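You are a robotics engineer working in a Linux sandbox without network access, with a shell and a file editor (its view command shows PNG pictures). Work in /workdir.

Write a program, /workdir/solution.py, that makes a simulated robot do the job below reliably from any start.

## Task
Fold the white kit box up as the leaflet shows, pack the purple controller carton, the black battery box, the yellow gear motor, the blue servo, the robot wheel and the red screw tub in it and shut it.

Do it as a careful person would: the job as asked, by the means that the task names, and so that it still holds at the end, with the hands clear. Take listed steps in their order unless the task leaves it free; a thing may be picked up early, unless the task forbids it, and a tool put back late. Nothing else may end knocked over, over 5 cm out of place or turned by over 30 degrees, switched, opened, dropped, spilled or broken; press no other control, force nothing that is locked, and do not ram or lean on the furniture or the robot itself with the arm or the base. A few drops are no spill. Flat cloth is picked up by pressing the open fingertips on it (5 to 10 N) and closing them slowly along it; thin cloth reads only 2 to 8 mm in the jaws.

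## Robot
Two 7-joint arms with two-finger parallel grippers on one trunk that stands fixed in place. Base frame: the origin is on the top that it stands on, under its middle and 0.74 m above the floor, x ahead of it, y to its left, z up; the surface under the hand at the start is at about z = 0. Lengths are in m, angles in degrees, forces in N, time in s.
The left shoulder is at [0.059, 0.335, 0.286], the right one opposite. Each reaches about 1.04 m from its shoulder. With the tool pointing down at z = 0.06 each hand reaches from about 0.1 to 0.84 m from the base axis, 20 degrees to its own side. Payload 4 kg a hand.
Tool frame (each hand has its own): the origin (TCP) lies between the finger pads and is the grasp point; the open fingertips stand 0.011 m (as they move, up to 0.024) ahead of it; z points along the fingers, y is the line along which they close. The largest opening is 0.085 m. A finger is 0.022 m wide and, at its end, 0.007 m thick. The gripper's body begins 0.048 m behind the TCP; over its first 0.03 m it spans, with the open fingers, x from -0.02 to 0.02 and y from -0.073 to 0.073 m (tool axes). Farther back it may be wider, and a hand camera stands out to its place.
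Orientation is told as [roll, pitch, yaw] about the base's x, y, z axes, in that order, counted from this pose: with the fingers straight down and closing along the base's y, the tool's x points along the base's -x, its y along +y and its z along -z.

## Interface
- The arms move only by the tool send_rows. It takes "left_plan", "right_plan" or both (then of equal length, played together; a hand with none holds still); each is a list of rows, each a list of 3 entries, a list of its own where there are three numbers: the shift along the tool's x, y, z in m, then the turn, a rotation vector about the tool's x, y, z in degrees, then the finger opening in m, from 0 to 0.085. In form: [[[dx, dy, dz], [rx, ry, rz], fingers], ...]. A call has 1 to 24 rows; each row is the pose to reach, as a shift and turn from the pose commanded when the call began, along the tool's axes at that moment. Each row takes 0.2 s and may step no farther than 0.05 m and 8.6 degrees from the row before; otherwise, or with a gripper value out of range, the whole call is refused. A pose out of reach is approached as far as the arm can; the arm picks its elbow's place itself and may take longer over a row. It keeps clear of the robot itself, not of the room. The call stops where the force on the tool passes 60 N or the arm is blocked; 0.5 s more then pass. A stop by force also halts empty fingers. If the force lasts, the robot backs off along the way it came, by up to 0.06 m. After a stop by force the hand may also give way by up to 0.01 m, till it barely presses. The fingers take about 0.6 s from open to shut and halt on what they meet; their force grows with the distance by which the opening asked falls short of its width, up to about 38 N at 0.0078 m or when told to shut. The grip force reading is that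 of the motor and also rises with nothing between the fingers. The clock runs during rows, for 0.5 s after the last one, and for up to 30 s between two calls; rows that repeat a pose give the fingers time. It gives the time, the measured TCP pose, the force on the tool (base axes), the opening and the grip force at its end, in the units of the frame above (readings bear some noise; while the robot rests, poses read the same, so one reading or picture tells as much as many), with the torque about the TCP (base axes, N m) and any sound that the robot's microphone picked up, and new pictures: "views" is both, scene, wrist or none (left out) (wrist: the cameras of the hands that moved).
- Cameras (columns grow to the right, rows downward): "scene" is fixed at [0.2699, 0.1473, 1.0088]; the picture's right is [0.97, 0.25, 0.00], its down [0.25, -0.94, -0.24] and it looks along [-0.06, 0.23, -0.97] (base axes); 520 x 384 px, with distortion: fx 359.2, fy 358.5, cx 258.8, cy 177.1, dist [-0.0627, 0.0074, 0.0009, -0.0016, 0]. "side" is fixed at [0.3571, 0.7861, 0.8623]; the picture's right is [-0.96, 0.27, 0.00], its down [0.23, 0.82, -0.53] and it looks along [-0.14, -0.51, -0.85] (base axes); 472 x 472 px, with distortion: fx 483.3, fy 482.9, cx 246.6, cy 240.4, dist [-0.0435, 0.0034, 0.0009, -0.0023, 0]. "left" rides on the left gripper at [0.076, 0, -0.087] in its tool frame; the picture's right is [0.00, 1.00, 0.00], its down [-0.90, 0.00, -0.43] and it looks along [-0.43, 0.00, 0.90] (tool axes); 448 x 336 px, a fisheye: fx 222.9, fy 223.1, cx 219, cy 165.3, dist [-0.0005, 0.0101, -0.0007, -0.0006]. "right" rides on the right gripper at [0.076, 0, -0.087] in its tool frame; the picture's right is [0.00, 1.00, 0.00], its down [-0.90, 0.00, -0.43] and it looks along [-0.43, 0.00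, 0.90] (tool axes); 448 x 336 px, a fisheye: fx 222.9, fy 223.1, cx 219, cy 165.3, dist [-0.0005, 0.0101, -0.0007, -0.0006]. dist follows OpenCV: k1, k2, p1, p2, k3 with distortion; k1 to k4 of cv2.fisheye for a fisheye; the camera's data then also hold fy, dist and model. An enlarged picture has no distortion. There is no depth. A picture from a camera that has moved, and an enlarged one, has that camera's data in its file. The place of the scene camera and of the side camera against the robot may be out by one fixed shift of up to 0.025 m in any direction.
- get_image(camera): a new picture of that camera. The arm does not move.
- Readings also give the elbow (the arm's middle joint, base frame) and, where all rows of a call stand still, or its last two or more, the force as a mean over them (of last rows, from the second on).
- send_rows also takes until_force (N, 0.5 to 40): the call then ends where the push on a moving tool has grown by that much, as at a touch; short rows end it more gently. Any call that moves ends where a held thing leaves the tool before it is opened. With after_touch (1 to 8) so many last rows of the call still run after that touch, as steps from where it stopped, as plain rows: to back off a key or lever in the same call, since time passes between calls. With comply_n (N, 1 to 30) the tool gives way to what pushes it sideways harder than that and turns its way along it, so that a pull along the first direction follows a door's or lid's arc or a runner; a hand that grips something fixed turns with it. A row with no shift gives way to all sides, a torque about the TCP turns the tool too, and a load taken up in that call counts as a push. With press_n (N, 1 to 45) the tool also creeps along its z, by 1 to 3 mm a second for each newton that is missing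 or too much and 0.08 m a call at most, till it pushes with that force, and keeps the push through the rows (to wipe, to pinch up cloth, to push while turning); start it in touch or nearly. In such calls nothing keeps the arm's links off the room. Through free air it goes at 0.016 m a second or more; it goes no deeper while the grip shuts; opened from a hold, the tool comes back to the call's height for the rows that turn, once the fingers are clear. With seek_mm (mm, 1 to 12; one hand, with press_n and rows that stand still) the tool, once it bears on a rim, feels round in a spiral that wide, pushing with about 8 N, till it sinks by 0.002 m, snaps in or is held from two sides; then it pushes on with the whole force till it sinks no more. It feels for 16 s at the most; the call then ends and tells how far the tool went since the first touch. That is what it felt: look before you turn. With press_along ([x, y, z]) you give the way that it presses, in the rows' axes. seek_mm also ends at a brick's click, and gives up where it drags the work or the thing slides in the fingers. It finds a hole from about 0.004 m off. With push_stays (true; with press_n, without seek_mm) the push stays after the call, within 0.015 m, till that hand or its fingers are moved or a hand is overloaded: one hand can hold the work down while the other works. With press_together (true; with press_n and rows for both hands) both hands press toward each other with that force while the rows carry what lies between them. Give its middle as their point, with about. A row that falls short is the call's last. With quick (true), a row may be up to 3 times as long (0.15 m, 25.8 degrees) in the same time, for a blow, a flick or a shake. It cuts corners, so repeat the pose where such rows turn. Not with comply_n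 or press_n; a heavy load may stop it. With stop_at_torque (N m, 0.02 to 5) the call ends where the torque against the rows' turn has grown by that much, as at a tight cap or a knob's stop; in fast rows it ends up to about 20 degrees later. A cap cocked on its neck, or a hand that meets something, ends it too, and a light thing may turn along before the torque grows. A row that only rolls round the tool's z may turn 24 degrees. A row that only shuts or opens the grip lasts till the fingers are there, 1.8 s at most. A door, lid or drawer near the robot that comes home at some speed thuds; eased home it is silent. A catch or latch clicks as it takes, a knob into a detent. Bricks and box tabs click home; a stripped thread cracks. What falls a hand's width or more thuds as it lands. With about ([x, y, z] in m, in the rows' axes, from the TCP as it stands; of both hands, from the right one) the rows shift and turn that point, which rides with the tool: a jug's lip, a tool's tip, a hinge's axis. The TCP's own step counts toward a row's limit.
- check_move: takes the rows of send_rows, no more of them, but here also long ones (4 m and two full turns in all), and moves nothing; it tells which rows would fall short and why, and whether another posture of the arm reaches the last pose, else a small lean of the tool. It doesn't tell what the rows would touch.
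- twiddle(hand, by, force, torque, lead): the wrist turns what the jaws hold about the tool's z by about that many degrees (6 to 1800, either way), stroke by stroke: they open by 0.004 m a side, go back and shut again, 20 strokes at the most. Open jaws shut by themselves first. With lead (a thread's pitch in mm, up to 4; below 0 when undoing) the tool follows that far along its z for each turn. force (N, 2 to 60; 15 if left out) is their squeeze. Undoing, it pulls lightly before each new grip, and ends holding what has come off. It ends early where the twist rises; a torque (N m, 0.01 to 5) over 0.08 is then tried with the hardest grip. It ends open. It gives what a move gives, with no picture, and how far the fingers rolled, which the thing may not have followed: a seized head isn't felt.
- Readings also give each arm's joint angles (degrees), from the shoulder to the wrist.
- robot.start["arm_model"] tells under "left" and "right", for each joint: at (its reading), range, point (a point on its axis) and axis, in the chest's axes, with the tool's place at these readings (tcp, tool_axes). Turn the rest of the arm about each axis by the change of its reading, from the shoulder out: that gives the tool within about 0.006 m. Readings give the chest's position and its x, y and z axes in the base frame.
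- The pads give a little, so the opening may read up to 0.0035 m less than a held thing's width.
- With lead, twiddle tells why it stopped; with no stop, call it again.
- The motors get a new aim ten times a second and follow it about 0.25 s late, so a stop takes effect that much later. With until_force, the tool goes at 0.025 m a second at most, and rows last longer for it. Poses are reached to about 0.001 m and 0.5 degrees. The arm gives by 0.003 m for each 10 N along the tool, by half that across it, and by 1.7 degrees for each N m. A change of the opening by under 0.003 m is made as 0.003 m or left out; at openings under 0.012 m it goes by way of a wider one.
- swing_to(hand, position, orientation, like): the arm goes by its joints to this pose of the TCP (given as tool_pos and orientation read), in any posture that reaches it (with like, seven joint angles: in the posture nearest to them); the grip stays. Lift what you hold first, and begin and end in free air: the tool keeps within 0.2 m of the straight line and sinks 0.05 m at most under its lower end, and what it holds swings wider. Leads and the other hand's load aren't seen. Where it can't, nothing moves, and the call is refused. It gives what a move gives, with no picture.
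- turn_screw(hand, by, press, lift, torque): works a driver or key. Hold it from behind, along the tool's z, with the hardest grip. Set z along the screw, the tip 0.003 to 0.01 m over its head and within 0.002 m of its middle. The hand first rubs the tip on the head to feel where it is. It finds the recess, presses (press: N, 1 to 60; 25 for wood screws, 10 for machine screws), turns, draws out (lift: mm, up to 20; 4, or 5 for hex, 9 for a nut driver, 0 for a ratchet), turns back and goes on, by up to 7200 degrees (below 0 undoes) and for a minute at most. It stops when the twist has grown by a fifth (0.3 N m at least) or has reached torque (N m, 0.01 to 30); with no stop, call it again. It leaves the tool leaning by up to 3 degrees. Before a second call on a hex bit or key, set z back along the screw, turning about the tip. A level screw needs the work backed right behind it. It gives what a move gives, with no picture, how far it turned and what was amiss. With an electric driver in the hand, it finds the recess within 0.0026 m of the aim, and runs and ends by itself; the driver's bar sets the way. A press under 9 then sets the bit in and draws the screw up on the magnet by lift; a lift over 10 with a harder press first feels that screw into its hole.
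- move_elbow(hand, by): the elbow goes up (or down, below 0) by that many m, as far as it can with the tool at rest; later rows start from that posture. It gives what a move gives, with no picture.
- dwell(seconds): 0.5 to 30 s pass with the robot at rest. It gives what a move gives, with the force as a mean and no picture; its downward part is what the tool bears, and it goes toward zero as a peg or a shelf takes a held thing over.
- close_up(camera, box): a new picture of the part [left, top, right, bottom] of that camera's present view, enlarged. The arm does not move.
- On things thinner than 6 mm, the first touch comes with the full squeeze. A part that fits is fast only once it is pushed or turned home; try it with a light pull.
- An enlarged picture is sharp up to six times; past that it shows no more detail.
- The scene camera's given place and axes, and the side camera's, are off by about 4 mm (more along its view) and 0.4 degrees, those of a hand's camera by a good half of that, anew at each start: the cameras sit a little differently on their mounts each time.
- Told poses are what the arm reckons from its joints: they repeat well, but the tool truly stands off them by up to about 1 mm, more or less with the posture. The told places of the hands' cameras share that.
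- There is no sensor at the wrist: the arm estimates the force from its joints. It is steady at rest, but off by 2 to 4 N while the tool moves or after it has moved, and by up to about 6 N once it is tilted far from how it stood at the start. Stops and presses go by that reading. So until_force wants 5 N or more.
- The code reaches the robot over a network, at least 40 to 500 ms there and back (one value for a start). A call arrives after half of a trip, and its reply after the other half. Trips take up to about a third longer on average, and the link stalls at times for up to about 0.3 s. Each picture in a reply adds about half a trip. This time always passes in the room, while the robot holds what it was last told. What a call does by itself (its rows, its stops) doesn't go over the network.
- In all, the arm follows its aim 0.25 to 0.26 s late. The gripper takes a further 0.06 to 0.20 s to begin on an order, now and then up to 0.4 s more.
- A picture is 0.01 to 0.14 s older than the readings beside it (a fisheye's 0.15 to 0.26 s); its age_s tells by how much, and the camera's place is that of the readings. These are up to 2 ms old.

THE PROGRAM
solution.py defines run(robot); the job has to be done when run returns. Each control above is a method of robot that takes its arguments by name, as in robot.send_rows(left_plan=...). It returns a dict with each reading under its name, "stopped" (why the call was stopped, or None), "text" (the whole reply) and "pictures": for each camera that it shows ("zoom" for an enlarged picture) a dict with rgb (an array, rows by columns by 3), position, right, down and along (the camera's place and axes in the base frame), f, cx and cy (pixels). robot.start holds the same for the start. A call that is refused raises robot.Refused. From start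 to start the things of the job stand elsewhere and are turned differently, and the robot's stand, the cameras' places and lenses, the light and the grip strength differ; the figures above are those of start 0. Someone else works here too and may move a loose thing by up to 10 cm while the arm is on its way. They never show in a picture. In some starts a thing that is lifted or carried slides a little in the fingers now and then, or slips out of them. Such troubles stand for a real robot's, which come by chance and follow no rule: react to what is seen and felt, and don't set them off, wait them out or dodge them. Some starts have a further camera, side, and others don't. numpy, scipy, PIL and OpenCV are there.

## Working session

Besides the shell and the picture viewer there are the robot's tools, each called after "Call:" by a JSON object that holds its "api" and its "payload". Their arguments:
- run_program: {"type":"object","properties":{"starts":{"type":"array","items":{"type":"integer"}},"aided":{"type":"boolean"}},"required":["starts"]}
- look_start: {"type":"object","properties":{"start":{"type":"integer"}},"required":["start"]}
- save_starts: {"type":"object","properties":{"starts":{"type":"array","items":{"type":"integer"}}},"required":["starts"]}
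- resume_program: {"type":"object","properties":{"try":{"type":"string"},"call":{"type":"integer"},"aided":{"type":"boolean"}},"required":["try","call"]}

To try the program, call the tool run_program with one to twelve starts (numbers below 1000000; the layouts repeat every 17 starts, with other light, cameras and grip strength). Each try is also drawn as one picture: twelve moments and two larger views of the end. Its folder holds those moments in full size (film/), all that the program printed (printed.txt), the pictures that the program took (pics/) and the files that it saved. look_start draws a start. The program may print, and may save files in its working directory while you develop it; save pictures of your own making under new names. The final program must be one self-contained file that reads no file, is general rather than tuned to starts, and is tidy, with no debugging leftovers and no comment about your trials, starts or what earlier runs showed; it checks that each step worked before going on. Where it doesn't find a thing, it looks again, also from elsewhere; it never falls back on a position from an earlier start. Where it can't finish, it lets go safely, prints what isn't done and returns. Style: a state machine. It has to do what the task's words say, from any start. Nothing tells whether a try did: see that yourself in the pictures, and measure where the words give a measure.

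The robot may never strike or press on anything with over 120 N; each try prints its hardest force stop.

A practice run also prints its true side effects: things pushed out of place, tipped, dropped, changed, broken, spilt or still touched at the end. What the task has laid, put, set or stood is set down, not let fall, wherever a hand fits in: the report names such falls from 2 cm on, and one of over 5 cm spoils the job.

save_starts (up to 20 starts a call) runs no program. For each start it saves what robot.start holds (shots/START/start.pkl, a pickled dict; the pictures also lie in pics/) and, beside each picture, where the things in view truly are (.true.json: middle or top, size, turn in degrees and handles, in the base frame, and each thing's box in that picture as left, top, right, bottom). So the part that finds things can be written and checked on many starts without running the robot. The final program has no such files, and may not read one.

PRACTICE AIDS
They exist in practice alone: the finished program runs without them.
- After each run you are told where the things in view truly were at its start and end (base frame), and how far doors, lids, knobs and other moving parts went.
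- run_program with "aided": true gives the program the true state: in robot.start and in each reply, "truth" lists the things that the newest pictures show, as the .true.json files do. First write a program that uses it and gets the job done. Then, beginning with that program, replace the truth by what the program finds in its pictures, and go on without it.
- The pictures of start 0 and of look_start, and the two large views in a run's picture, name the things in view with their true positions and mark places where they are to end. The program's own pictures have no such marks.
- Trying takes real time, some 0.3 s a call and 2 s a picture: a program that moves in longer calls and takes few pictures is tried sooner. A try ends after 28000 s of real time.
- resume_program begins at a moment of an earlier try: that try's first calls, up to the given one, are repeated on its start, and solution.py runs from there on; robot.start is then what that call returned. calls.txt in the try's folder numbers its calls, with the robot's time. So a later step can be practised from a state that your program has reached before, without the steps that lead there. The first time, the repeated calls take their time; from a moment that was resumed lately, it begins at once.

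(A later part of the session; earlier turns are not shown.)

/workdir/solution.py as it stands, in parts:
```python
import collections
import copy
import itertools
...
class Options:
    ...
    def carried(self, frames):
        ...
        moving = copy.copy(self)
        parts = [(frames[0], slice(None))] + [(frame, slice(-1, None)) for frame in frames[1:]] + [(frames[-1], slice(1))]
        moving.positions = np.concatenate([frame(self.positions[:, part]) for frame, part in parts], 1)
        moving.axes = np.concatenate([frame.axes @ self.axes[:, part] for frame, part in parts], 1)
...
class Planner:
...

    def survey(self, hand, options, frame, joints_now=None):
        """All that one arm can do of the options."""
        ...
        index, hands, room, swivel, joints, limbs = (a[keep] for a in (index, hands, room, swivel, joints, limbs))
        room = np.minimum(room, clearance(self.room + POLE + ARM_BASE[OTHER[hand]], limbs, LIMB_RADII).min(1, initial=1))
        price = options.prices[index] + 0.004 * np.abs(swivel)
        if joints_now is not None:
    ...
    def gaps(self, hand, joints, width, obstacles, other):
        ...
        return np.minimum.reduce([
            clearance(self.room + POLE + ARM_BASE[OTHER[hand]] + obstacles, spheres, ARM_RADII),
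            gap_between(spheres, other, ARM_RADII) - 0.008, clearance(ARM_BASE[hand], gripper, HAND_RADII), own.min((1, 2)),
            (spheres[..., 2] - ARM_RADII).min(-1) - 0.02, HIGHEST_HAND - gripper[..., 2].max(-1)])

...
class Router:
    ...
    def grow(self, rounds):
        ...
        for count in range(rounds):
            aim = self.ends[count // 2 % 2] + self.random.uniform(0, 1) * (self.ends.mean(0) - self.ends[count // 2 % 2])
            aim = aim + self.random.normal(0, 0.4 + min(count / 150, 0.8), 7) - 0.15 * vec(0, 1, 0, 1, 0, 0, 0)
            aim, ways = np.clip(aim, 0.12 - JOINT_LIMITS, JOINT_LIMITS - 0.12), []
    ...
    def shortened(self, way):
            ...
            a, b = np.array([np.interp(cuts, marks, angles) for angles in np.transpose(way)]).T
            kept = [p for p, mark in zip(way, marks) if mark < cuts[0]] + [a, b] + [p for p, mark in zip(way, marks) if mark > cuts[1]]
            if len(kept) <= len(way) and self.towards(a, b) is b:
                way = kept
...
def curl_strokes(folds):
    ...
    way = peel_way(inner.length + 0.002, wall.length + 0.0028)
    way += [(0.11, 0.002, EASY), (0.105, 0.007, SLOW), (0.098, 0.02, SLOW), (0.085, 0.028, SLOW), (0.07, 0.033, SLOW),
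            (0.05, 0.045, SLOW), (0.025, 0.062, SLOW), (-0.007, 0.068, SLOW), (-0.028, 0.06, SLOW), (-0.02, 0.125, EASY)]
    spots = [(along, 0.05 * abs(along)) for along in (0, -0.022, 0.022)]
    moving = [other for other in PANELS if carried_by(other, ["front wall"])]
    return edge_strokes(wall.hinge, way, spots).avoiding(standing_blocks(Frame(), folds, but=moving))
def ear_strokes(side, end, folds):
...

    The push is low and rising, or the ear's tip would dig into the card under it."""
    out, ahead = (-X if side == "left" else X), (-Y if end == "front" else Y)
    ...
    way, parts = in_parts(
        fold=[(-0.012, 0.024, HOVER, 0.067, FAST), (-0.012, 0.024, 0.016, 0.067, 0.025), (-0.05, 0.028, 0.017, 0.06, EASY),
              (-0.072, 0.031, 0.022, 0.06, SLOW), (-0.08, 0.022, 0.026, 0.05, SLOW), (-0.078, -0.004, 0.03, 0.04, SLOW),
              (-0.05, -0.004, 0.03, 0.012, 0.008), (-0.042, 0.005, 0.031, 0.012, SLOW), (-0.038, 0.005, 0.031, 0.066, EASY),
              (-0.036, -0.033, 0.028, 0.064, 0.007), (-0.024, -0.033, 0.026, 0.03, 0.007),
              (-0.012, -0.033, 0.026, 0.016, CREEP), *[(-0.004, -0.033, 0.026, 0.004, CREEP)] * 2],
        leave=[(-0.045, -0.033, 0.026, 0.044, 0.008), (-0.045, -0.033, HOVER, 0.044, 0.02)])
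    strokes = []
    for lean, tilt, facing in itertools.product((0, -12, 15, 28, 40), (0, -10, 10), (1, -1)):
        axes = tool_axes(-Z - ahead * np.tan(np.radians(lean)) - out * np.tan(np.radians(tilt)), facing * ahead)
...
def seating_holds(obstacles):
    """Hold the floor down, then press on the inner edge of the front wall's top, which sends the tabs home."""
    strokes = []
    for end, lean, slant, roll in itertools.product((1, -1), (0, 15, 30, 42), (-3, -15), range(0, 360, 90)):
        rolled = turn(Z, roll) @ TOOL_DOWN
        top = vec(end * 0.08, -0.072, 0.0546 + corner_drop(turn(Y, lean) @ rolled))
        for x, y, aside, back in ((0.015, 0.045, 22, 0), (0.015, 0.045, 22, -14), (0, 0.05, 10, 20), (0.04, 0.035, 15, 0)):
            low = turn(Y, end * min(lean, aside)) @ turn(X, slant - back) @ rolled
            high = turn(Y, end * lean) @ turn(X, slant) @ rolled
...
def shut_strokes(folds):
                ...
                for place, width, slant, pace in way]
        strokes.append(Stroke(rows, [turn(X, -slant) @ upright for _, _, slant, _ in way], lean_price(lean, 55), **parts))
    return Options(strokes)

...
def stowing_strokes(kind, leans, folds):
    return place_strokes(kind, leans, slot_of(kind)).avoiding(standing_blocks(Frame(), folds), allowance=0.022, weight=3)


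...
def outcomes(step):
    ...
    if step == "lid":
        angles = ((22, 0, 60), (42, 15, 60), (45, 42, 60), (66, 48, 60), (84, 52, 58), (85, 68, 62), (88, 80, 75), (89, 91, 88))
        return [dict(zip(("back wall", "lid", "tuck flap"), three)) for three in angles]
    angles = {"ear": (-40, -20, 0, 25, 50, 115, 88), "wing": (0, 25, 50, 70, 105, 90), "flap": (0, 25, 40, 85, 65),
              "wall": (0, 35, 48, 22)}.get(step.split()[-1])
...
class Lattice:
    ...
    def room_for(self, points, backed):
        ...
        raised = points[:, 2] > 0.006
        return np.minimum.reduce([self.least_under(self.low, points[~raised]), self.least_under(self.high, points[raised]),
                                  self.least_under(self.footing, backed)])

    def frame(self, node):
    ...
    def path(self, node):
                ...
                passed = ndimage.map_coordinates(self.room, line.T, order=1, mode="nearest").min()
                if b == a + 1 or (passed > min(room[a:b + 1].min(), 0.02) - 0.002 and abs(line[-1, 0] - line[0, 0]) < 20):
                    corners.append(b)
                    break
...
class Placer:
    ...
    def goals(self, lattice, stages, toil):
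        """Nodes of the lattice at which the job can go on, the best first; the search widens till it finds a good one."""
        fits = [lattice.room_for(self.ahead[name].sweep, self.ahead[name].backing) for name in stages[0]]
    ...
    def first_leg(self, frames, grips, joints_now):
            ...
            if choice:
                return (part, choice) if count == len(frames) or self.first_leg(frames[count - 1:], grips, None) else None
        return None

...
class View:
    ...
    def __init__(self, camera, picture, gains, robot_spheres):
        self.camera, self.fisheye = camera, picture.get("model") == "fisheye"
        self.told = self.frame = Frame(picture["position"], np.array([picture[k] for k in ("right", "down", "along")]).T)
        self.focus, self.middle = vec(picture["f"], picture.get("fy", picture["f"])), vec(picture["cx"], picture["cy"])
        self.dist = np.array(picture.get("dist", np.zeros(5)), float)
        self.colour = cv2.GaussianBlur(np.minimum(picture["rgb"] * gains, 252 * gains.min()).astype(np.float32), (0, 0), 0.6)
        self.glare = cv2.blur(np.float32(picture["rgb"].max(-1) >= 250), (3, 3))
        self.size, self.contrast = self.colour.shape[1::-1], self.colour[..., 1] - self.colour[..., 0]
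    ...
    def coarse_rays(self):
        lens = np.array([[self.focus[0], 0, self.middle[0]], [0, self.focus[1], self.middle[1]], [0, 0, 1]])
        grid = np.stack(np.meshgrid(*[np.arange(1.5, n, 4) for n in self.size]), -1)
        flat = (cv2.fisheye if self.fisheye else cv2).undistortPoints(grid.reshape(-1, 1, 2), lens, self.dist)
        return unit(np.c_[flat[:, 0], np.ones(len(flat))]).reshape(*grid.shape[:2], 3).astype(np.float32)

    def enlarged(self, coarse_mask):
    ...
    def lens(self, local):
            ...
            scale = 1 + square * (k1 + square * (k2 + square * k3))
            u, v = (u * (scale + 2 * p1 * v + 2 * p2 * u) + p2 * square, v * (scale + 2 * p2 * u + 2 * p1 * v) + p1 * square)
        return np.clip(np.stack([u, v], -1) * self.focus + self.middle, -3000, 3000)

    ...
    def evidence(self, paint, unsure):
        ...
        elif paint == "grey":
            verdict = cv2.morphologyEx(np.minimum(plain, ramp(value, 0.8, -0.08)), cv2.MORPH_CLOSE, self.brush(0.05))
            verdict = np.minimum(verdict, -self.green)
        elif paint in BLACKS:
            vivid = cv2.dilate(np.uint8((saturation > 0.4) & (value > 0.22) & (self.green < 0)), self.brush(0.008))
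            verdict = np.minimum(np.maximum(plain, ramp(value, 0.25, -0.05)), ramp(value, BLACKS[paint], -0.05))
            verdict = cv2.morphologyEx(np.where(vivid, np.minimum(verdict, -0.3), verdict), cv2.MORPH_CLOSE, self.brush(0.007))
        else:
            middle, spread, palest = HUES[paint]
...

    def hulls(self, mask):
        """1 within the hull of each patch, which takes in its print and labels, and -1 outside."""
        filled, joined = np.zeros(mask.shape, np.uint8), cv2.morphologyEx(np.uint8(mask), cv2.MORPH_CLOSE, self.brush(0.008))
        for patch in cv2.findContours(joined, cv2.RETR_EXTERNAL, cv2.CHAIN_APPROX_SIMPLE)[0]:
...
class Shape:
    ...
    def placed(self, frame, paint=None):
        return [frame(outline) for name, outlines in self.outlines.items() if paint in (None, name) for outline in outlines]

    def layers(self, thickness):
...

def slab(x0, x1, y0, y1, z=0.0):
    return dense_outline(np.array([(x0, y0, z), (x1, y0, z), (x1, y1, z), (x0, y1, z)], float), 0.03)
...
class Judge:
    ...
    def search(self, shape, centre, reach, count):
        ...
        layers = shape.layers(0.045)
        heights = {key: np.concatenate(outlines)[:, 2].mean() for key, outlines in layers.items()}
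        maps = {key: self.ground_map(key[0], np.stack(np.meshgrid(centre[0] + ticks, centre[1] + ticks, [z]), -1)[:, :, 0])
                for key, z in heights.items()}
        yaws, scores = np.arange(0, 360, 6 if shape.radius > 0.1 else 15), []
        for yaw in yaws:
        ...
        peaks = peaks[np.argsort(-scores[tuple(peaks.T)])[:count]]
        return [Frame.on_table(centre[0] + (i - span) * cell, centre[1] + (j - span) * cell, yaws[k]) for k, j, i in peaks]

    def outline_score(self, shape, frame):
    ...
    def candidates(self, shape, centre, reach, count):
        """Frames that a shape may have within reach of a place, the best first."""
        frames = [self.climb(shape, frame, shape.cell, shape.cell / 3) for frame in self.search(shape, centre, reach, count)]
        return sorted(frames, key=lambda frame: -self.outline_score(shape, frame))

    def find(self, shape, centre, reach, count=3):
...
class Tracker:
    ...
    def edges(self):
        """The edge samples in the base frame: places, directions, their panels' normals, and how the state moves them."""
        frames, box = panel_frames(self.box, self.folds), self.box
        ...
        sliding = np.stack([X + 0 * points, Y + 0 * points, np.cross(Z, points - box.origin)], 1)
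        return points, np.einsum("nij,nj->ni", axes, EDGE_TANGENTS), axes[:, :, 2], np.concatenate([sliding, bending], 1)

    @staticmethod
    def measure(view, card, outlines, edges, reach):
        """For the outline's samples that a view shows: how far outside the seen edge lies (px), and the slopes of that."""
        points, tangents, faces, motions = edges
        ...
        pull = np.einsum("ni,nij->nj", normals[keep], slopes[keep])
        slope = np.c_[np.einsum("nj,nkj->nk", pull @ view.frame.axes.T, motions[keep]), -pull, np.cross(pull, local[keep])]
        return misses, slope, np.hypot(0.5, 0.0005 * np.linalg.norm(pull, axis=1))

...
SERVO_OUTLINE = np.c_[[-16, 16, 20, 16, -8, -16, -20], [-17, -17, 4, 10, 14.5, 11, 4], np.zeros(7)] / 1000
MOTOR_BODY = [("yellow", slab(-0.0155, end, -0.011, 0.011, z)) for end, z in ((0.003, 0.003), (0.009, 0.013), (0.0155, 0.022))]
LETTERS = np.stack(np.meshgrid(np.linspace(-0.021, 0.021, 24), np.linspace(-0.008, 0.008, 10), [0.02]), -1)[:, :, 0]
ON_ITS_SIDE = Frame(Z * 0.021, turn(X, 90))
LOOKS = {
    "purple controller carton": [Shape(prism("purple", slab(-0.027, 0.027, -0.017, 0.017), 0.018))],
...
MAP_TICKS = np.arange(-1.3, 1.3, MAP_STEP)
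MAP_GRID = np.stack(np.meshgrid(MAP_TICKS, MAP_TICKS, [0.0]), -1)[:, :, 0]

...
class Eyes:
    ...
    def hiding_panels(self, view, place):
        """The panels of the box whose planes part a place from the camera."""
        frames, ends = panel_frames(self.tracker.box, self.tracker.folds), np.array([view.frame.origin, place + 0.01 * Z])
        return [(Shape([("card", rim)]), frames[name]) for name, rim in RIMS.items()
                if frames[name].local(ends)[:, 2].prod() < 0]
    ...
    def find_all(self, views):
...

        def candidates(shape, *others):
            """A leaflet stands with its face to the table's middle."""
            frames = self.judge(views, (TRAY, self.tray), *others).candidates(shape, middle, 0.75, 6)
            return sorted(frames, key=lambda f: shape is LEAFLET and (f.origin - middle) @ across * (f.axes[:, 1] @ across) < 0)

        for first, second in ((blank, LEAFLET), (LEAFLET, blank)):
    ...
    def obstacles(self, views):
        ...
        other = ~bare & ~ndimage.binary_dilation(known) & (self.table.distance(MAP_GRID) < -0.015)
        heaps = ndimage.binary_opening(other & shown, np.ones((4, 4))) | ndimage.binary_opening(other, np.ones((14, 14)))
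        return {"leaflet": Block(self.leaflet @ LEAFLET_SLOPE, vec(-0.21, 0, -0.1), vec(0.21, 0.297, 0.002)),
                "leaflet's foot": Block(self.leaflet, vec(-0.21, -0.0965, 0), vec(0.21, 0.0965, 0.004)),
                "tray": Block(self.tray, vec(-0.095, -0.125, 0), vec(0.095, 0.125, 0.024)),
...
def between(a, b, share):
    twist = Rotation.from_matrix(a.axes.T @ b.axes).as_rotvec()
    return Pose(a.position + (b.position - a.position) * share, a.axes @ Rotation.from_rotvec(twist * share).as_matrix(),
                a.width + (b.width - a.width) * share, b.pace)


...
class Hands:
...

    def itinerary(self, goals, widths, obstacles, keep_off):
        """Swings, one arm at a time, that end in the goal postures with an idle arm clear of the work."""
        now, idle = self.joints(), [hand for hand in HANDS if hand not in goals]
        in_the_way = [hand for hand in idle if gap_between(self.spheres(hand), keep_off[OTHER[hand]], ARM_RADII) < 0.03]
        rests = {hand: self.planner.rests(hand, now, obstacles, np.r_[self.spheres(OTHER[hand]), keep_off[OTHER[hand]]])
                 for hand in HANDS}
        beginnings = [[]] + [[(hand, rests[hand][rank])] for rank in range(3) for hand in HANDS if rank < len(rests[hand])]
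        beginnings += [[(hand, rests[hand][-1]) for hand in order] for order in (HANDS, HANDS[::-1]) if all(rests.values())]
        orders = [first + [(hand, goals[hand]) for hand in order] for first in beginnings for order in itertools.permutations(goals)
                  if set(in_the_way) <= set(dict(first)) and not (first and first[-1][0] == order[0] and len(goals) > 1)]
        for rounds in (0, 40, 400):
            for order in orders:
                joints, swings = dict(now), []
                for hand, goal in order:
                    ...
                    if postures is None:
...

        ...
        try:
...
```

```bash
cd /workdir && cp -r src src_bak_067 && cat > /tmp/e.py <<'E'
from ed import sub
sub('10',('import collections\n','''"""Folds the kit box up, packs the six things into it and shuts it.

The blank is a tree of panels whose place and creases are fitted to the pictures. Each step of the job is a set of
strokes in the box's frame; a planner picks the hands, leans and elbows that have room, and the box is slid to where
there is some. The state machine at the end makes the steps one by one and looks at what each has done.
"""
import collections
'''))
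sub('20',
('''        parts = [(frames[0], slice(None))] + [(frame, slice(-1, None)) for frame in frames[1:]] + [(frames[-1], slice(1))]
''','''        parts = [(frames[0], slice(None)), *((frame, slice(-1, None)) for frame in frames[1:]), (frames[-1], slice(1))]
'''),
('''        room = np.minimum(room, clearance(self.room + POLE + ARM_BASE[OTHER[hand]], limbs, LIMB_RADII).min(1, initial=1))
''','''        room = np.minimum(room, clearance(self.round_arm(hand), limbs, LIMB_RADII).min(1, initial=1))
'''),
('''    def survey(self, hand, options, frame, joints_now=None):''','''    def round_arm(self, hand):
        """All that stands still round an arm, apart from its own base."""
        return self.room + POLE + ARM_BASE[OTHER[hand]]

    def survey(self, hand, options, frame, joints_now=None):'''),
('''            clearance(self.room + POLE + ARM_BASE[OTHER[hand]] + obstacles, spheres, ARM_RADII),
            gap_between(spheres, other, ARM_RADII) - 0.008, clearance(ARM_BASE[hand], gripper, HAND_RADII), own.min((1, 2)),
''','''            clearance(self.round_arm(hand) + obstacles, spheres, ARM_RADII), own.min((1, 2)),
            gap_between(spheres, other, ARM_RADII) - 0.008, clearance(ARM_BASE[hand], gripper, HAND_RADII),
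'''),
('''            aim = self.ends[count // 2 % 2] + self.random.uniform(0, 1) * (self.ends.mean(0) - self.ends[count // 2 % 2])
''','''            end = self.ends[count // 2 % 2]
            aim = end + self.random.uniform(0, 1) * (self.ends.mean(0) - end)
'''),
('''            kept = [p for p, mark in zip(way, marks) if mark < cuts[0]] + [a, b] + [p for p, mark in zip(way, marks) if mark > cuts[1]]
''','''            kept = way[:np.sum(marks < cuts[0])] + [a, b] + way[np.sum(marks <= cuts[1]):]
'''))
sub('30',
('''    way += [(0.11, 0.002, EASY), (0.105, 0.007, SLOW), (0.098, 0.02, SLOW), (0.085, 0.028, SLOW), (0.07, 0.033, SLOW),
            (0.05, 0.045, SLOW), (0.025, 0.062, SLOW), (-0.007, 0.068, SLOW), (-0.028, 0.06, SLOW), (-0.02, 0.125, EASY)]
''','''    way += [(0.11, 0.002, EASY), (0.105, 0.007, SLOW), (0.098, 0.02, SLOW), (0.085, 0.028, SLOW), (0.07, 0.033, SLOW),
            (0.05, 0.045, SLOW), (0.025, 0.062, SLOW), (-0.007, 0.068, SLOW), (-0.028, 0.06, SLOW),
            (-0.02, 0.125, EASY)]
'''),
('''    The push is low and rising, or the ear's tip would dig into the card under it."""''',
'''    The push is low and rising, or the ear's tip would dig into the card under it. The way is that of the inner
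    finger's pad, from the side's corner: outward, ahead, up, the opening and the pace."""'''),
('''        fold=[(-0.012, 0.024, HOVER, 0.067, FAST), (-0.012, 0.024, 0.016, 0.067, 0.025), (-0.05, 0.028, 0.017, 0.06, EASY),
              (-0.072, 0.031, 0.022, 0.06, SLOW), (-0.08, 0.022, 0.026, 0.05, SLOW), (-0.078, -0.004, 0.03, 0.04, SLOW),
              (-0.05, -0.004, 0.03, 0.012, 0.008), (-0.042, 0.005, 0.031, 0.012, SLOW), (-0.038, 0.005, 0.031, 0.066, EASY),
              (-0.036, -0.033, 0.028, 0.064, 0.007), (-0.024, -0.033, 0.026, 0.03, 0.007),
              (-0.012, -0.033, 0.026, 0.016, CREEP), *[(-0.004, -0.033, 0.026, 0.004, CREEP)] * 2],
''','''        fold=[(-0.012, 0.024, HOVER, 0.067, FAST), (-0.012, 0.024, 0.016, 0.067, 0.025),
              (-0.05, 0.028, 0.017, 0.06, EASY), (-0.072, 0.031, 0.022, 0.06, SLOW),
              (-0.08, 0.022, 0.026, 0.05, SLOW), (-0.078, -0.004, 0.03, 0.04, SLOW),
              (-0.05, -0.004, 0.03, 0.012, 0.008), (-0.042, 0.005, 0.031, 0.012, SLOW),
              (-0.038, 0.005, 0.031, 0.066, EASY), (-0.036, -0.033, 0.028, 0.064, 0.007),
              (-0.024, -0.033, 0.026, 0.03, 0.007), (-0.012, -0.033, 0.026, 0.016, CREEP),
              *[(-0.004, -0.033, 0.026, 0.004, CREEP)] * 2],
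'''),
('''    """Hold the floor down, then press on the inner edge of the front wall's top, which sends the tabs home."""
    strokes = []
''','''    """Hold the floor down, then press on the inner edge of the front wall's top, which sends the tabs home."""
    floor_holds, strokes = ((0.015, 0.045, 22, 0), (0.015, 0.045, 22, -14), (0, 0.05, 10, 20), (0.04, 0.035, 15, 0)), []
'''),
('''        for x, y, aside, back in ((0.015, 0.045, 22, 0), (0.015, 0.045, 22, -14), (0, 0.05, 10, 20), (0.04, 0.035, 15, 0)):
''','''        for x, y, aside, back in floor_holds:
'''),
('''    way = [(0, 88, 0.09, 0.014, 0.066, FAST), (0, 88, 0.012, 0.014, 0.066, EASY), (0, 88, 0.013, 0, 0.01, SLOW)]
    way += [(88 * share, 88 - 46 * share, 0.014, 0, 0, 0.012 if share else SLOW) for share in np.r_[0, np.linspace(0, 1, 7)]]
    way += [(*angles, 0.014, 0, 0, 0.012) for angles in ((88, 42), (66, 52), (44, 60))]
    way += [(44, 60, 0.014, 0, 0.06, SLOW), (44, 60, 0.075, 0, 0.06, EASY)]
    frames = [panel_frames(Frame(), {"back wall": back_wall, "tuck flap": tuck})["tuck flap"] for back_wall, tuck, *_ in way]
''','''    carry = [(88 * share, 88 - 46 * share) for share in np.linspace(0, 1, 7)] + [(88, 42), (66, 52), (44, 60)]
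    way = [(0, 88, 0.09, 0.014, 0.066, FAST), (0, 88, 0.012, 0.014, 0.066, EASY), (0, 88, 0.013, 0, 0.01, SLOW),
           (0, 88, 0.014, 0, 0, SLOW), *((*angles, 0.014, 0, 0, EASY) for angles in carry),
           (44, 60, 0.014, 0, 0.06, SLOW), (44, 60, 0.075, 0, 0.06, EASY)]
    frames = [panel_frames(Frame(), {"back wall": wall, "tuck flap": tuck})["tuck flap"] for wall, tuck, *_ in way]
'''),
('''        strokes.append(Stroke(rows, [turn(X, -slant) @ upright for _, _, slant, _ in way], lean_price(lean, 55), **parts))
''','''        axes = [turn(X, -slant) @ upright for _, _, slant, _ in way]
        strokes.append(Stroke(rows, axes, lean_price(lean, 55), **parts))
'''),
('''    return place_strokes(kind, leans, slot_of(kind)).avoiding(standing_blocks(Frame(), folds), allowance=0.022, weight=3)
''','''    walls = standing_blocks(Frame(), folds)
    return place_strokes(kind, leans, slot_of(kind)).avoiding(walls, allowance=0.022, weight=3)
'''))
sub('33',('''        angles = ((22, 0, 60), (42, 15, 60), (45, 42, 60), (66, 48, 60), (84, 52, 58), (85, 68, 62), (88, 80, 75), (89, 91, 88))
''','''        angles = ((22, 0, 60), (42, 15, 60), (45, 42, 60), (66, 48, 60), (84, 52, 58), (85, 68, 62), (88, 80, 75),
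                  (89, 91, 88))
'''))
sub('35',('''        return np.minimum.reduce([self.least_under(self.low, points[~raised]), self.least_under(self.high, points[raised]),
                                  self.least_under(self.footing, backed)])
''','''        fields = ((self.low, points[~raised]), (self.high, points[raised]), (self.footing, backed))
        return np.minimum.reduce([self.least_under(field, part) for field, part in fields])
'''),
('''                if b == a + 1 or (passed > min(room[a:b + 1].min(), 0.02) - 0.002 and abs(line[-1, 0] - line[0, 0]) < 20):
''','''                as_roomy = passed > min(room[a:b + 1].min(), 0.02) - 0.002
                if b == a + 1 or (as_roomy and abs(line[-1, 0] - line[0, 0]) < 20):
'''),
('"""Nodes of the lattice at which the job can go on, the best first; the search widens till it finds a good one."""','"""Nodes of the lattice at which the job can go on, the best first; the search widens till one is good."""'),
('''                return (part, choice) if count == len(frames) or self.first_leg(frames[count - 1:], grips, None) else None
''','''                goes_on = count == len(frames) or self.first_leg(frames[count - 1:], grips, None)
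                return (part, choice) if goes_on else None
'''))
sub('37',('''        self.told = self.frame = Frame(picture["position"], np.array([picture[k] for k in ("right", "down", "along")]).T)
''','''        self.told = self.frame = Frame(picture["position"], np.c_[picture["right"], picture["down"], picture["along"]])
'''),
('''        self.colour = cv2.GaussianBlur(np.minimum(picture["rgb"] * gains, 252 * gains.min()).astype(np.float32), (0, 0), 0.6)
''','''        self.colour = cv2.GaussianBlur(np.float32(np.minimum(picture["rgb"] * gains, 252 * gains.min())), (0, 0), 0.6)
'''),
('''            u, v = (u * (scale + 2 * p1 * v + 2 * p2 * u) + p2 * square, v * (scale + 2 * p2 * u + 2 * p1 * v) + p1 * square)
''','''            scale = scale + 2 * p1 * v + 2 * p2 * u
            u, v = u * scale + p2 * square, v * scale + p1 * square
'''),
('''            verdict = cv2.morphologyEx(np.where(vivid, np.minimum(verdict, -0.3), verdict), cv2.MORPH_CLOSE, self.brush(0.007))
''','''            verdict = self.closed(np.where(vivid, np.minimum(verdict, -0.3), verdict), 0.007)
'''),
('''            verdict = cv2.morphologyEx(np.minimum(plain, ramp(value, 0.8, -0.08)), cv2.MORPH_CLOSE, self.brush(0.05))
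            verdict = np.minimum(verdict, -self.green)
''','''            verdict = np.minimum(self.closed(np.minimum(plain, ramp(value, 0.8, -0.08)), 0.05), -self.green)
'''),
('''    def hulls(self, mask):''','''    def closed(self, image, size):
        return cv2.morphologyEx(image, cv2.MORPH_CLOSE, self.brush(size))

    def hulls(self, mask):'''),
('cv2.morphologyEx(np.uint8(mask), cv2.MORPH_CLOSE, self.brush(0.008))','self.closed(np.uint8(mask), 0.008)'),
('''        return [frame(outline) for name, outlines in self.outlines.items() if paint in (None, name) for outline in outlines]
''','''        return [frame(outline) for name in self.outlines if paint in (None, name) for outline in self.outlines[name]]
'''),
('''        heights = {key: np.concatenate(outlines)[:, 2].mean() for key, outlines in layers.items()}
        maps = {key: self.ground_map(key[0], np.stack(np.meshgrid(centre[0] + ticks, centre[1] + ticks, [z]), -1)[:, :, 0])
                for key, z in heights.items()}
''','''        maps = {key: self.ground_map(key[0], grid(centre[0] + ticks, centre[1] + ticks, np.vstack(layer)[:, 2].mean()))
                for key, layer in layers.items()}
'''),
('''def slab(x0''','''def grid(xs, ys, z):
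    return np.stack(np.meshgrid(xs, ys, [z]), -1)[:, :, 0]


def slab(x0'''),
('''        grid = np.stack(np.meshgrid(*[np.arange(1.5, n, 4) for n in self.size]), -1)
        flat = (cv2.fisheye if self.fisheye else cv2).undistortPoints(grid.reshape(-1, 1, 2), lens, self.dist)
        return unit(np.c_[flat[:, 0], np.ones(len(flat))]).reshape(*grid.shape[:2], 3).astype(np.float32)
''','''        pixels = np.stack(np.meshgrid(*[np.arange(1.5, n, 4) for n in self.size]), -1)
        flat = (cv2.fisheye if self.fisheye else cv2).undistortPoints(pixels.reshape(-1, 1, 2), lens, self.dist)
        return unit(np.c_[flat[:, 0], np.ones(len(flat))]).reshape(*pixels.shape[:2], 3).astype(np.float32)
'''),
('''        return [Frame.on_table(centre[0] + (i - span) * cell, centre[1] + (j - span) * cell, yaws[k]) for k, j, i in peaks]
''','''        return [Frame.on_table(*(centre[:2] + (vec(i, j) - span) * cell), yaws[k]) for k, j, i in peaks]
'''),
('''        frames = [self.climb(shape, frame, shape.cell, shape.cell / 3) for frame in self.search(shape, centre, reach, count)]
''','''        frames = [self.climb(shape, frame, shape.cell, shape.cell / 3)
                  for frame in self.search(shape, centre, reach, count)]
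'''))
sub('38',('"""The edge samples in the base frame: places, directions, their panels\' normals, and how the state moves them."""','"""The edge samples in the base frame: places, directions, panels\' normals, and how the state moves them."""'),
('''        return points, np.einsum("nij,nj->ni", axes, EDGE_TANGENTS), axes[:, :, 2], np.concatenate([sliding, bending], 1)
''','''        return points, np.einsum("nij,nj->ni", axes, EDGE_TANGENTS), axes[:, :, 2], np.hstack([sliding, bending])
'''),
('"""For the outline\'s samples that a view shows: how far outside the seen edge lies (px), and the slopes of that."""','"""For the samples that a view shows: how far outside the seen edge lies (px), its slopes and its noise."""'),
('''        slope = np.c_[np.einsum("nj,nkj->nk", pull @ view.frame.axes.T, motions[keep]), -pull, np.cross(pull, local[keep])]
''','''        by_state = np.einsum("nj,nkj->nk", pull @ view.frame.axes.T, motions[keep])
        slope = np.c_[by_state, -pull, np.cross(pull, local[keep])]
'''))
sub('39',('''MOTOR_BODY = [("yellow", slab(-0.0155, end, -0.011, 0.011, z)) for end, z in ((0.003, 0.003), (0.009, 0.013), (0.0155, 0.022))]
LETTERS = np.stack(np.meshgrid(np.linspace(-0.021, 0.021, 24), np.linspace(-0.008, 0.008, 10), [0.02]), -1)[:, :, 0]
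''','''MOTOR_BODY = [("yellow", slab(-0.0155, end, -0.011, 0.011, z))
              for end, z in ((0.003, 0.003), (0.009, 0.013), (0.0155, 0.022))]
LETTERS = grid(np.linspace(-0.021, 0.021, 24), np.linspace(-0.008, 0.008, 10), 0.02)
'''),
('MAP_GRID = np.stack(np.meshgrid(MAP_TICKS, MAP_TICKS, [0.0]), -1)[:, :, 0]','MAP_GRID = grid(MAP_TICKS, MAP_TICKS, 0.0)'),
('''        frames, ends = panel_frames(self.tracker.box, self.tracker.folds), np.array([view.frame.origin, place + 0.01 * Z])
''','''        frames, ends = panel_frames(self.tracker.box, self.tracker.folds), [view.frame.origin, place + 0.01 * Z]
'''),
('''        def candidates(shape, *others):
            """A leaflet stands with its face to the table's middle."""
            frames = self.judge(views, (TRAY, self.tray), *others).candidates(shape, middle, 0.75, 6)
            return sorted(frames, key=lambda f: shape is LEAFLET and (f.origin - middle) @ across * (f.axes[:, 1] @ across) < 0)
''','''        def faces_away(frame):
            return (frame.origin - middle) @ across * (frame.axes[:, 1] @ across) < 0

        def candidates(shape, *others):
            """A leaflet stands with its face to the table's middle."""
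            frames = self.judge(views, (TRAY, self.tray), *others).candidates(shape, middle, 0.75, 6)
            return sorted(frames, key=faces_away) if shape is LEAFLET else frames
'''),
('''        heaps = ndimage.binary_opening(other & shown, np.ones((4, 4))) | ndimage.binary_opening(other, np.ones((14, 14)))
''','''        heaps = ndimage.binary_opening(other & shown, np.ones((4, 4)))
        heaps |= ndimage.binary_opening(other, np.ones((14, 14)))
'''))
sub('40',('''    return Pose(a.position + (b.position - a.position) * share, a.axes @ Rotation.from_rotvec(twist * share).as_matrix(),
                a.width + (b.width - a.width) * share, b.pace)
''','''    axes = a.axes @ Rotation.from_rotvec(twist * share).as_matrix()
    return Pose(a.position + (b.position - a.position) * share, axes, a.width + (b.width - a.width) * share, b.pace)
'''),
('''    def itinerary(self, goals, widths, obstacles, keep_off):
        """Swings, one arm at a time, that end in the goal postures with an idle arm clear of the work."""
        now, idle = self.joints(), [hand for hand in HANDS if hand not in goals]
        in_the_way = [hand for hand in idle if gap_between(self.spheres(hand), keep_off[OTHER[hand]], ARM_RADII) < 0.03]
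        rests = {hand: self.planner.rests(hand, now, obstacles, np.r_[self.spheres(OTHER[hand]), keep_off[OTHER[hand]]])
                 for hand in HANDS}
        beginnings = [[]] + [[(hand, rests[hand][rank])] for rank in range(3) for hand in HANDS if rank < len(rests[hand])]
        beginnings += [[(hand, rests[hand][-1]) for hand in order] for order in (HANDS, HANDS[::-1]) if all(rests.values())]
        orders = [first + [(hand, goals[hand]) for hand in order] for first in beginnings for order in itertools.permutations(goals)
                  if set(in_the_way) <= set(dict(first)) and not (first and first[-1][0] == order[0] and len(goals) > 1)]
        for rounds in (0, 40, 400):
            for order in orders:
                joints, swings = dict(now), []
                for hand, goal in order:
                    other = self.planner.arms[OTHER[hand]].spheres(joints[OTHER[hand]][None], widths[OTHER[hand]])
                    postures = Router(self.planner, hand, joints[hand], goal, widths[hand], obstacles, other).route(rounds)
                    if postures is None:
                        break
                    joints[hand] = goal
                    swings.append((hand, postures))
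                else:
                    return swings
        raise Trouble("no free way for the arms")
''','''    def orders(self, goals, obstacles, keep_off):
        """Lists of (hand, posture) that end in the goals, with an idle arm clear of the work; the plainest first."""
        now, idle = self.joints(), [hand for hand in HANDS if hand not in goals]
        in_the_way = {hand for hand in idle if gap_between(self.spheres(hand), keep_off[OTHER[hand]], ARM_RADII) < 0.03}
        rests = {hand: self.planner.rests(hand, now, obstacles, np.r_[self.spheres(OTHER[hand]), keep_off[OTHER[hand]]])
                 for hand in HANDS}
        beginnings = [[]] + [[(hand, rests[hand][i])] for i in range(3) for hand in HANDS if i < len(rests[hand])]
        if all(rests.values()):
            beginnings += [[(hand, rests[hand][-1]) for hand in order] for order in (HANDS, HANDS[::-1])]
        return [first + [(hand, goals[hand]) for hand in order]
                for first in beginnings for order in itertools.permutations(goals)
                if in_the_way <= set(dict(first)) and not (first and first[-1][0] == order[0] and len(goals) > 1)]

    def itinerary(self, orders, widths, obstacles):
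        """The swings, one arm at a time, for the first order that has free ways."""
        for rounds, order in itertools.product((0, 40, 400), orders):
            joints, swings = self.joints(), []
            for hand, goal in order:
                other = self.planner.arms[OTHER[hand]].spheres(joints[OTHER[hand]][None], widths[OTHER[hand]])
                postures = Router(self.planner, hand, joints[hand], goal, widths[hand], obstacles, other).route(rounds)
                if postures is None:
                    break
                joints[hand] = goal
                swings.append((hand, postures))
            else:
                return swings
        raise Trouble("no free way for the arms")
'''),
('''        keep_off = {**{hand: self.spheres(hand) for hand in HANDS}, **{choice.hand: choice.spheres for choice in choices}}
''','''        keep_off = {**{hand: self.spheres(hand) for hand in HANDS}, **{c.hand: c.spheres for c in choices}}
'''),
('self.itinerary(goals, widths, obstacles, keep_off):','self.itinerary(self.orders(goals, obstacles, keep_off), widths, obstacles):'))
sub('50',('''        along = eyes.table.frame.axes[:, 0] * np.sign((self.box.origin - eyes.tray.origin) @ eyes.table.frame.axes[:, 0])
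        views += self.go_and_see(eyes.table.frame.origin + along * (eyes.table.half[0] - 0.25), 0.5)
''','''        far_end = np.sign((self.box.origin - eyes.tray.origin) @ eyes.table.frame.axes[:, 0])
        views += self.go_and_see(eyes.table.frame(X * far_end * (eyes.table.half[0] - 0.25)), 0.5)
'''),
('''        places = [(place, 0.3, 0.24) for place in (self.last_place, eyes.tray.origin, self.box.origin) if place is not None]
''','''        likely = (self.last_place, eyes.tray.origin, self.box.origin)
        places = [(place, 0.3, 0.24) for place in likely if place is not None]
'''),
('''        places = {**self.eyes.items, **{other: self.box @ slot_of(KINDS[other]) for other in set(KINDS) - set(self.todo)}}
        return [item_block(other, frame) for other, frame in places.items() if other != name]
''','''        packed = {other: self.box @ slot_of(KINDS[other]) for other in KINDS if other not in self.todo}
        return [item_block(other, frame) for other, frame in {**self.eyes.items, **packed}.items() if other != name]
'''),
('''        obstacles = self.other_things(name) + standing_blocks(self.box, self.folds)
        options.room = np.minimum(options.room, 2 * clearance(obstacles, item(options.spheres), HAND_RADII).min(1) + 0.012)
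''','''        obstacles = self.other_things(name) + standing_blocks(self.box, self.folds)
        gaps = clearance(obstacles, item(options.spheres), HAND_RADII).min(1)
        options.room = np.minimum(options.room, 2 * gaps + 0.012)
'''),
('''        room = np.minimum(clearance(others, spots[:, None]), 0.06) - 0.05 * np.linalg.norm(spots - grip.origin.origin, axis=1)
''','''        room = np.minimum(clearance(others, spots[:, None]), 0.06)
        room -= 0.05 * np.linalg.norm(spots - grip.origin.origin, axis=1)
'''))
E
PYTHONPATH=. python3 /tmp/e.py
cat > build.py <<'E'
import glob,re
parts=[open(f).read().strip('\n') for f in sorted(glob.glob('/workdir/src/[1-5]*.py'))]
open('/workdir/solution.py','w').write(re.sub(r'\n{4,}','\n\n\n','\n\n\n'.join(parts))+'\n')
E
python3 build.py; awk 'length>120{print FNR": "$0}' solution.py; wc solution.py
python3 - <<'E'
# unused names / undefined names
import ast,re,collections,builtins
s=open('/workdir/solution.py').read(); t=ast.parse(s)
defs=[]
for n in t.body:
    if isinstance(n,(ast.FunctionDef,ast.ClassDef)): defs.append(n.name)
    if isinstance(n,ast.ClassDef): defs+=[m.name for m in n.body if isinstance(m,ast.FunctionDef) and not m.name.startswith('__')]
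    if isinstance(n,ast.Assign): defs+=[x.id for tg in n.targets for x in ast.walk(tg) if isinstance(x,ast.Name)]
    if isinstance(n,(ast.Import,ast.ImportFrom)): defs+=[a.asname or a.name for a in n.names]
print([d for d in defs if len(re.findall(r'\b'+d+r'\b',s))<2])
print([d for d,c in collections.Counter(n.name for n in t.body if isinstance(n,(ast.FunctionDef,ast.ClassDef))).items() if c>1])
for f in ast.walk(t):
    if isinstance(f,ast.FunctionDef):
        st={x.id for x in ast.walk(f) if isinstance(x,ast.Name) and isinstance(x.ctx,ast.Store)}|{a.arg for a in f.args.args}
        ld={x.id for x in ast.walk(f) if isinstance(x,ast.Name) and isinstance(x.ctx,ast.Load)}
        u=st-ld-{'_','self'}
        if u: print(f.name,u)
attrs=set(re.findall(r'self\.(\w+)',s)); print([a for a in attrs if len(re.findall(r'\.'+a+r'\b',s))<2 and a not in defs])
E
```

```text
  2612  15937 137828 solution.py
['optimize']
[]
item_strokes {'kind'}
[]
```

```bash
cd /workdir && cat > /tmp/e.py <<'E'
from ed import sub
sub('10',('ndimage, optimize, sparse','ndimage, sparse'))
sub('30',('def item_strokes(kind, leans,','def item_strokes(leans,'),('item_strokes(kind, leans, turns, rows, price)','item_strokes(leans, turns, rows, price)'),('item_strokes(kind, leans, (0, 180), rows)','item_strokes(leans, (0, 180), rows)'))
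E
PYTHONPATH=. python3 /tmp/e.py; python3 - <<'E'
import json,glob
f=sorted(glob.glob('/workdir/shots/*/pics/*scene*.true.json'))[0]
d=json.load(open(f)); d=d if isinstance(d,list) else d.get('things',d)
for t in d:
    if 'kit box' in t['name'] or 'leaflet' in t['name']: print(json.dumps(t)[:420])
E
cat e26.py; ls v | head -50
```

```text
{"name": "white kit box", "centre": [0.23, 0.247, 0.001], "size": [0.202, 0.149, 0.002], "yaw": 134.0, "tilt": 0, "foot_top_z": [0.0, 0.002], "box": [215, 178, 298, 267]}
{"name": "white kit box inside", "top": [0.229, 0.246, 0.002], "size": [0.176, 0.116], "yaw": 134.0}
{"name": "box leaflet", "centre": [0.326, -0.022, 0.133], "size": [0.42, 0.193, 0.265], "yaw": -143.0, "tilt": 0, "foot_top_z": [0.0, 0.265], "box": [173, 263, 382, 393]}
{"name": "white kit box left side", "centre": [0.319, 0.155, 0.001], "moves": "turns", "axis": [-0.72, -0.69, 0.0], "pivot": [0.3, 0.175, 0.001], "now": 0.0, "shut_open": [90.0, 0.0], "box": [251, 241, 308, 284]}
{"name": "white kit box left back ear", "centre": [0.246, 0.086, 0.001], "handles": [[0.223, 0.079, 0.001]], "moves": "turns", "axis": [-0.69, 0.72, 0.0], "pivot": [0.267, 0.105, 0.001], "now": 0.0, "shut_open": [90.0, 0.0], "box": [233, 268, 261, 292]}
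{"name": "white kit box left front ear", "centre": [0.392, 0.226, 0.001], "handles": [[0.401, 0.249, 0.001]], "moves": "turns", "axis": [0.69, -0.72, 0.0], "pivot": [0.371, 0.205, 0.001], "now": -0.0, "shut_open": [90.0, 0.0], "box": [298, 230, 324, 257]}
{"name": "white kit box left lid wing", "centre": [0.167, 0.022, 0.001], "handles": [[0.169, 0.0, 0.001]], "moves": "turns", "axis": [-0.72, -0.69, 0.0], "pivot": [0.154, 0.039, 0.001], "now": 0.0, "shut_open": [90.0, 0.0], "box": [187, 277, 232, 314]}
{"name": "white kit box inner wall", "centre": [0.345, 0.357, 0.001], "handles": [[0.358, 0.37, 0.001]], "moves": "turns", "axis": [0.69, -0.72, 0.0], "pivot": [0.326, 0.339, 0.001], "now": -0.0, "shut_open": [90.0, 0.0], "box": [280, 161, 331, 229]}
{"name": "white kit box wall top", "centre": [0.324, 0.337, 0.001], "moves": "turns", "axis": [0.69, -0.72, 0.0], "pivot": [0.322, 0.336, 0.001], "now": -0.0, "shut_open": [90.0, 0.0], "box": [278, 169, 316, 230]}
def dev_hook(j):
    if int(abs(j.hands.reading['left_tool_pos'][0])*1e4)%2: j.eyes.fixed=['scene']; log('NO SIDE')
a.png
b.png
blank.png
f12.png
f13.png
f5.png
feas0.png
feas12.png
feas5.png
items.pkl
layouts.png
m00.png
m01.png
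m02.png
m03.png
m04.png
m05.png
m06.png
m07.png
m08.png
m09.png
m10.png
m11.png
m12.png
m13.png
m14.png
m15.png
m16.png
m17.png
m18.png
m19.png
m20.png
m21.png
m22.png
m23.png
m24.png
m25.png
m26.png
m27.png
m28.png
m29.png
m30.png
m31.png
m32.png
m33.png
m34.png
m35.png
m36.png
m37.png
m38.png
```

```bash
cd /workdir && pgrep -fa sim.py; timeout 280 python3 sim.py 3 | cut -c1-400; ./mk.sh e26.py
```

```text
3 0 OK t=726 cpu=79 n0 rs:l12 ls:r12 lbe:r24 rfe:l23 [25,40,50 14s] lfe:r24 rbe:l21 fw:r13 iw:r12 [26,28,-13 12s] rw:l20 tf:l21 [25,26,-17 13s] lw:l18 bw:l16 + + + [29,30,-37 6s] + + + ld:l21 
```

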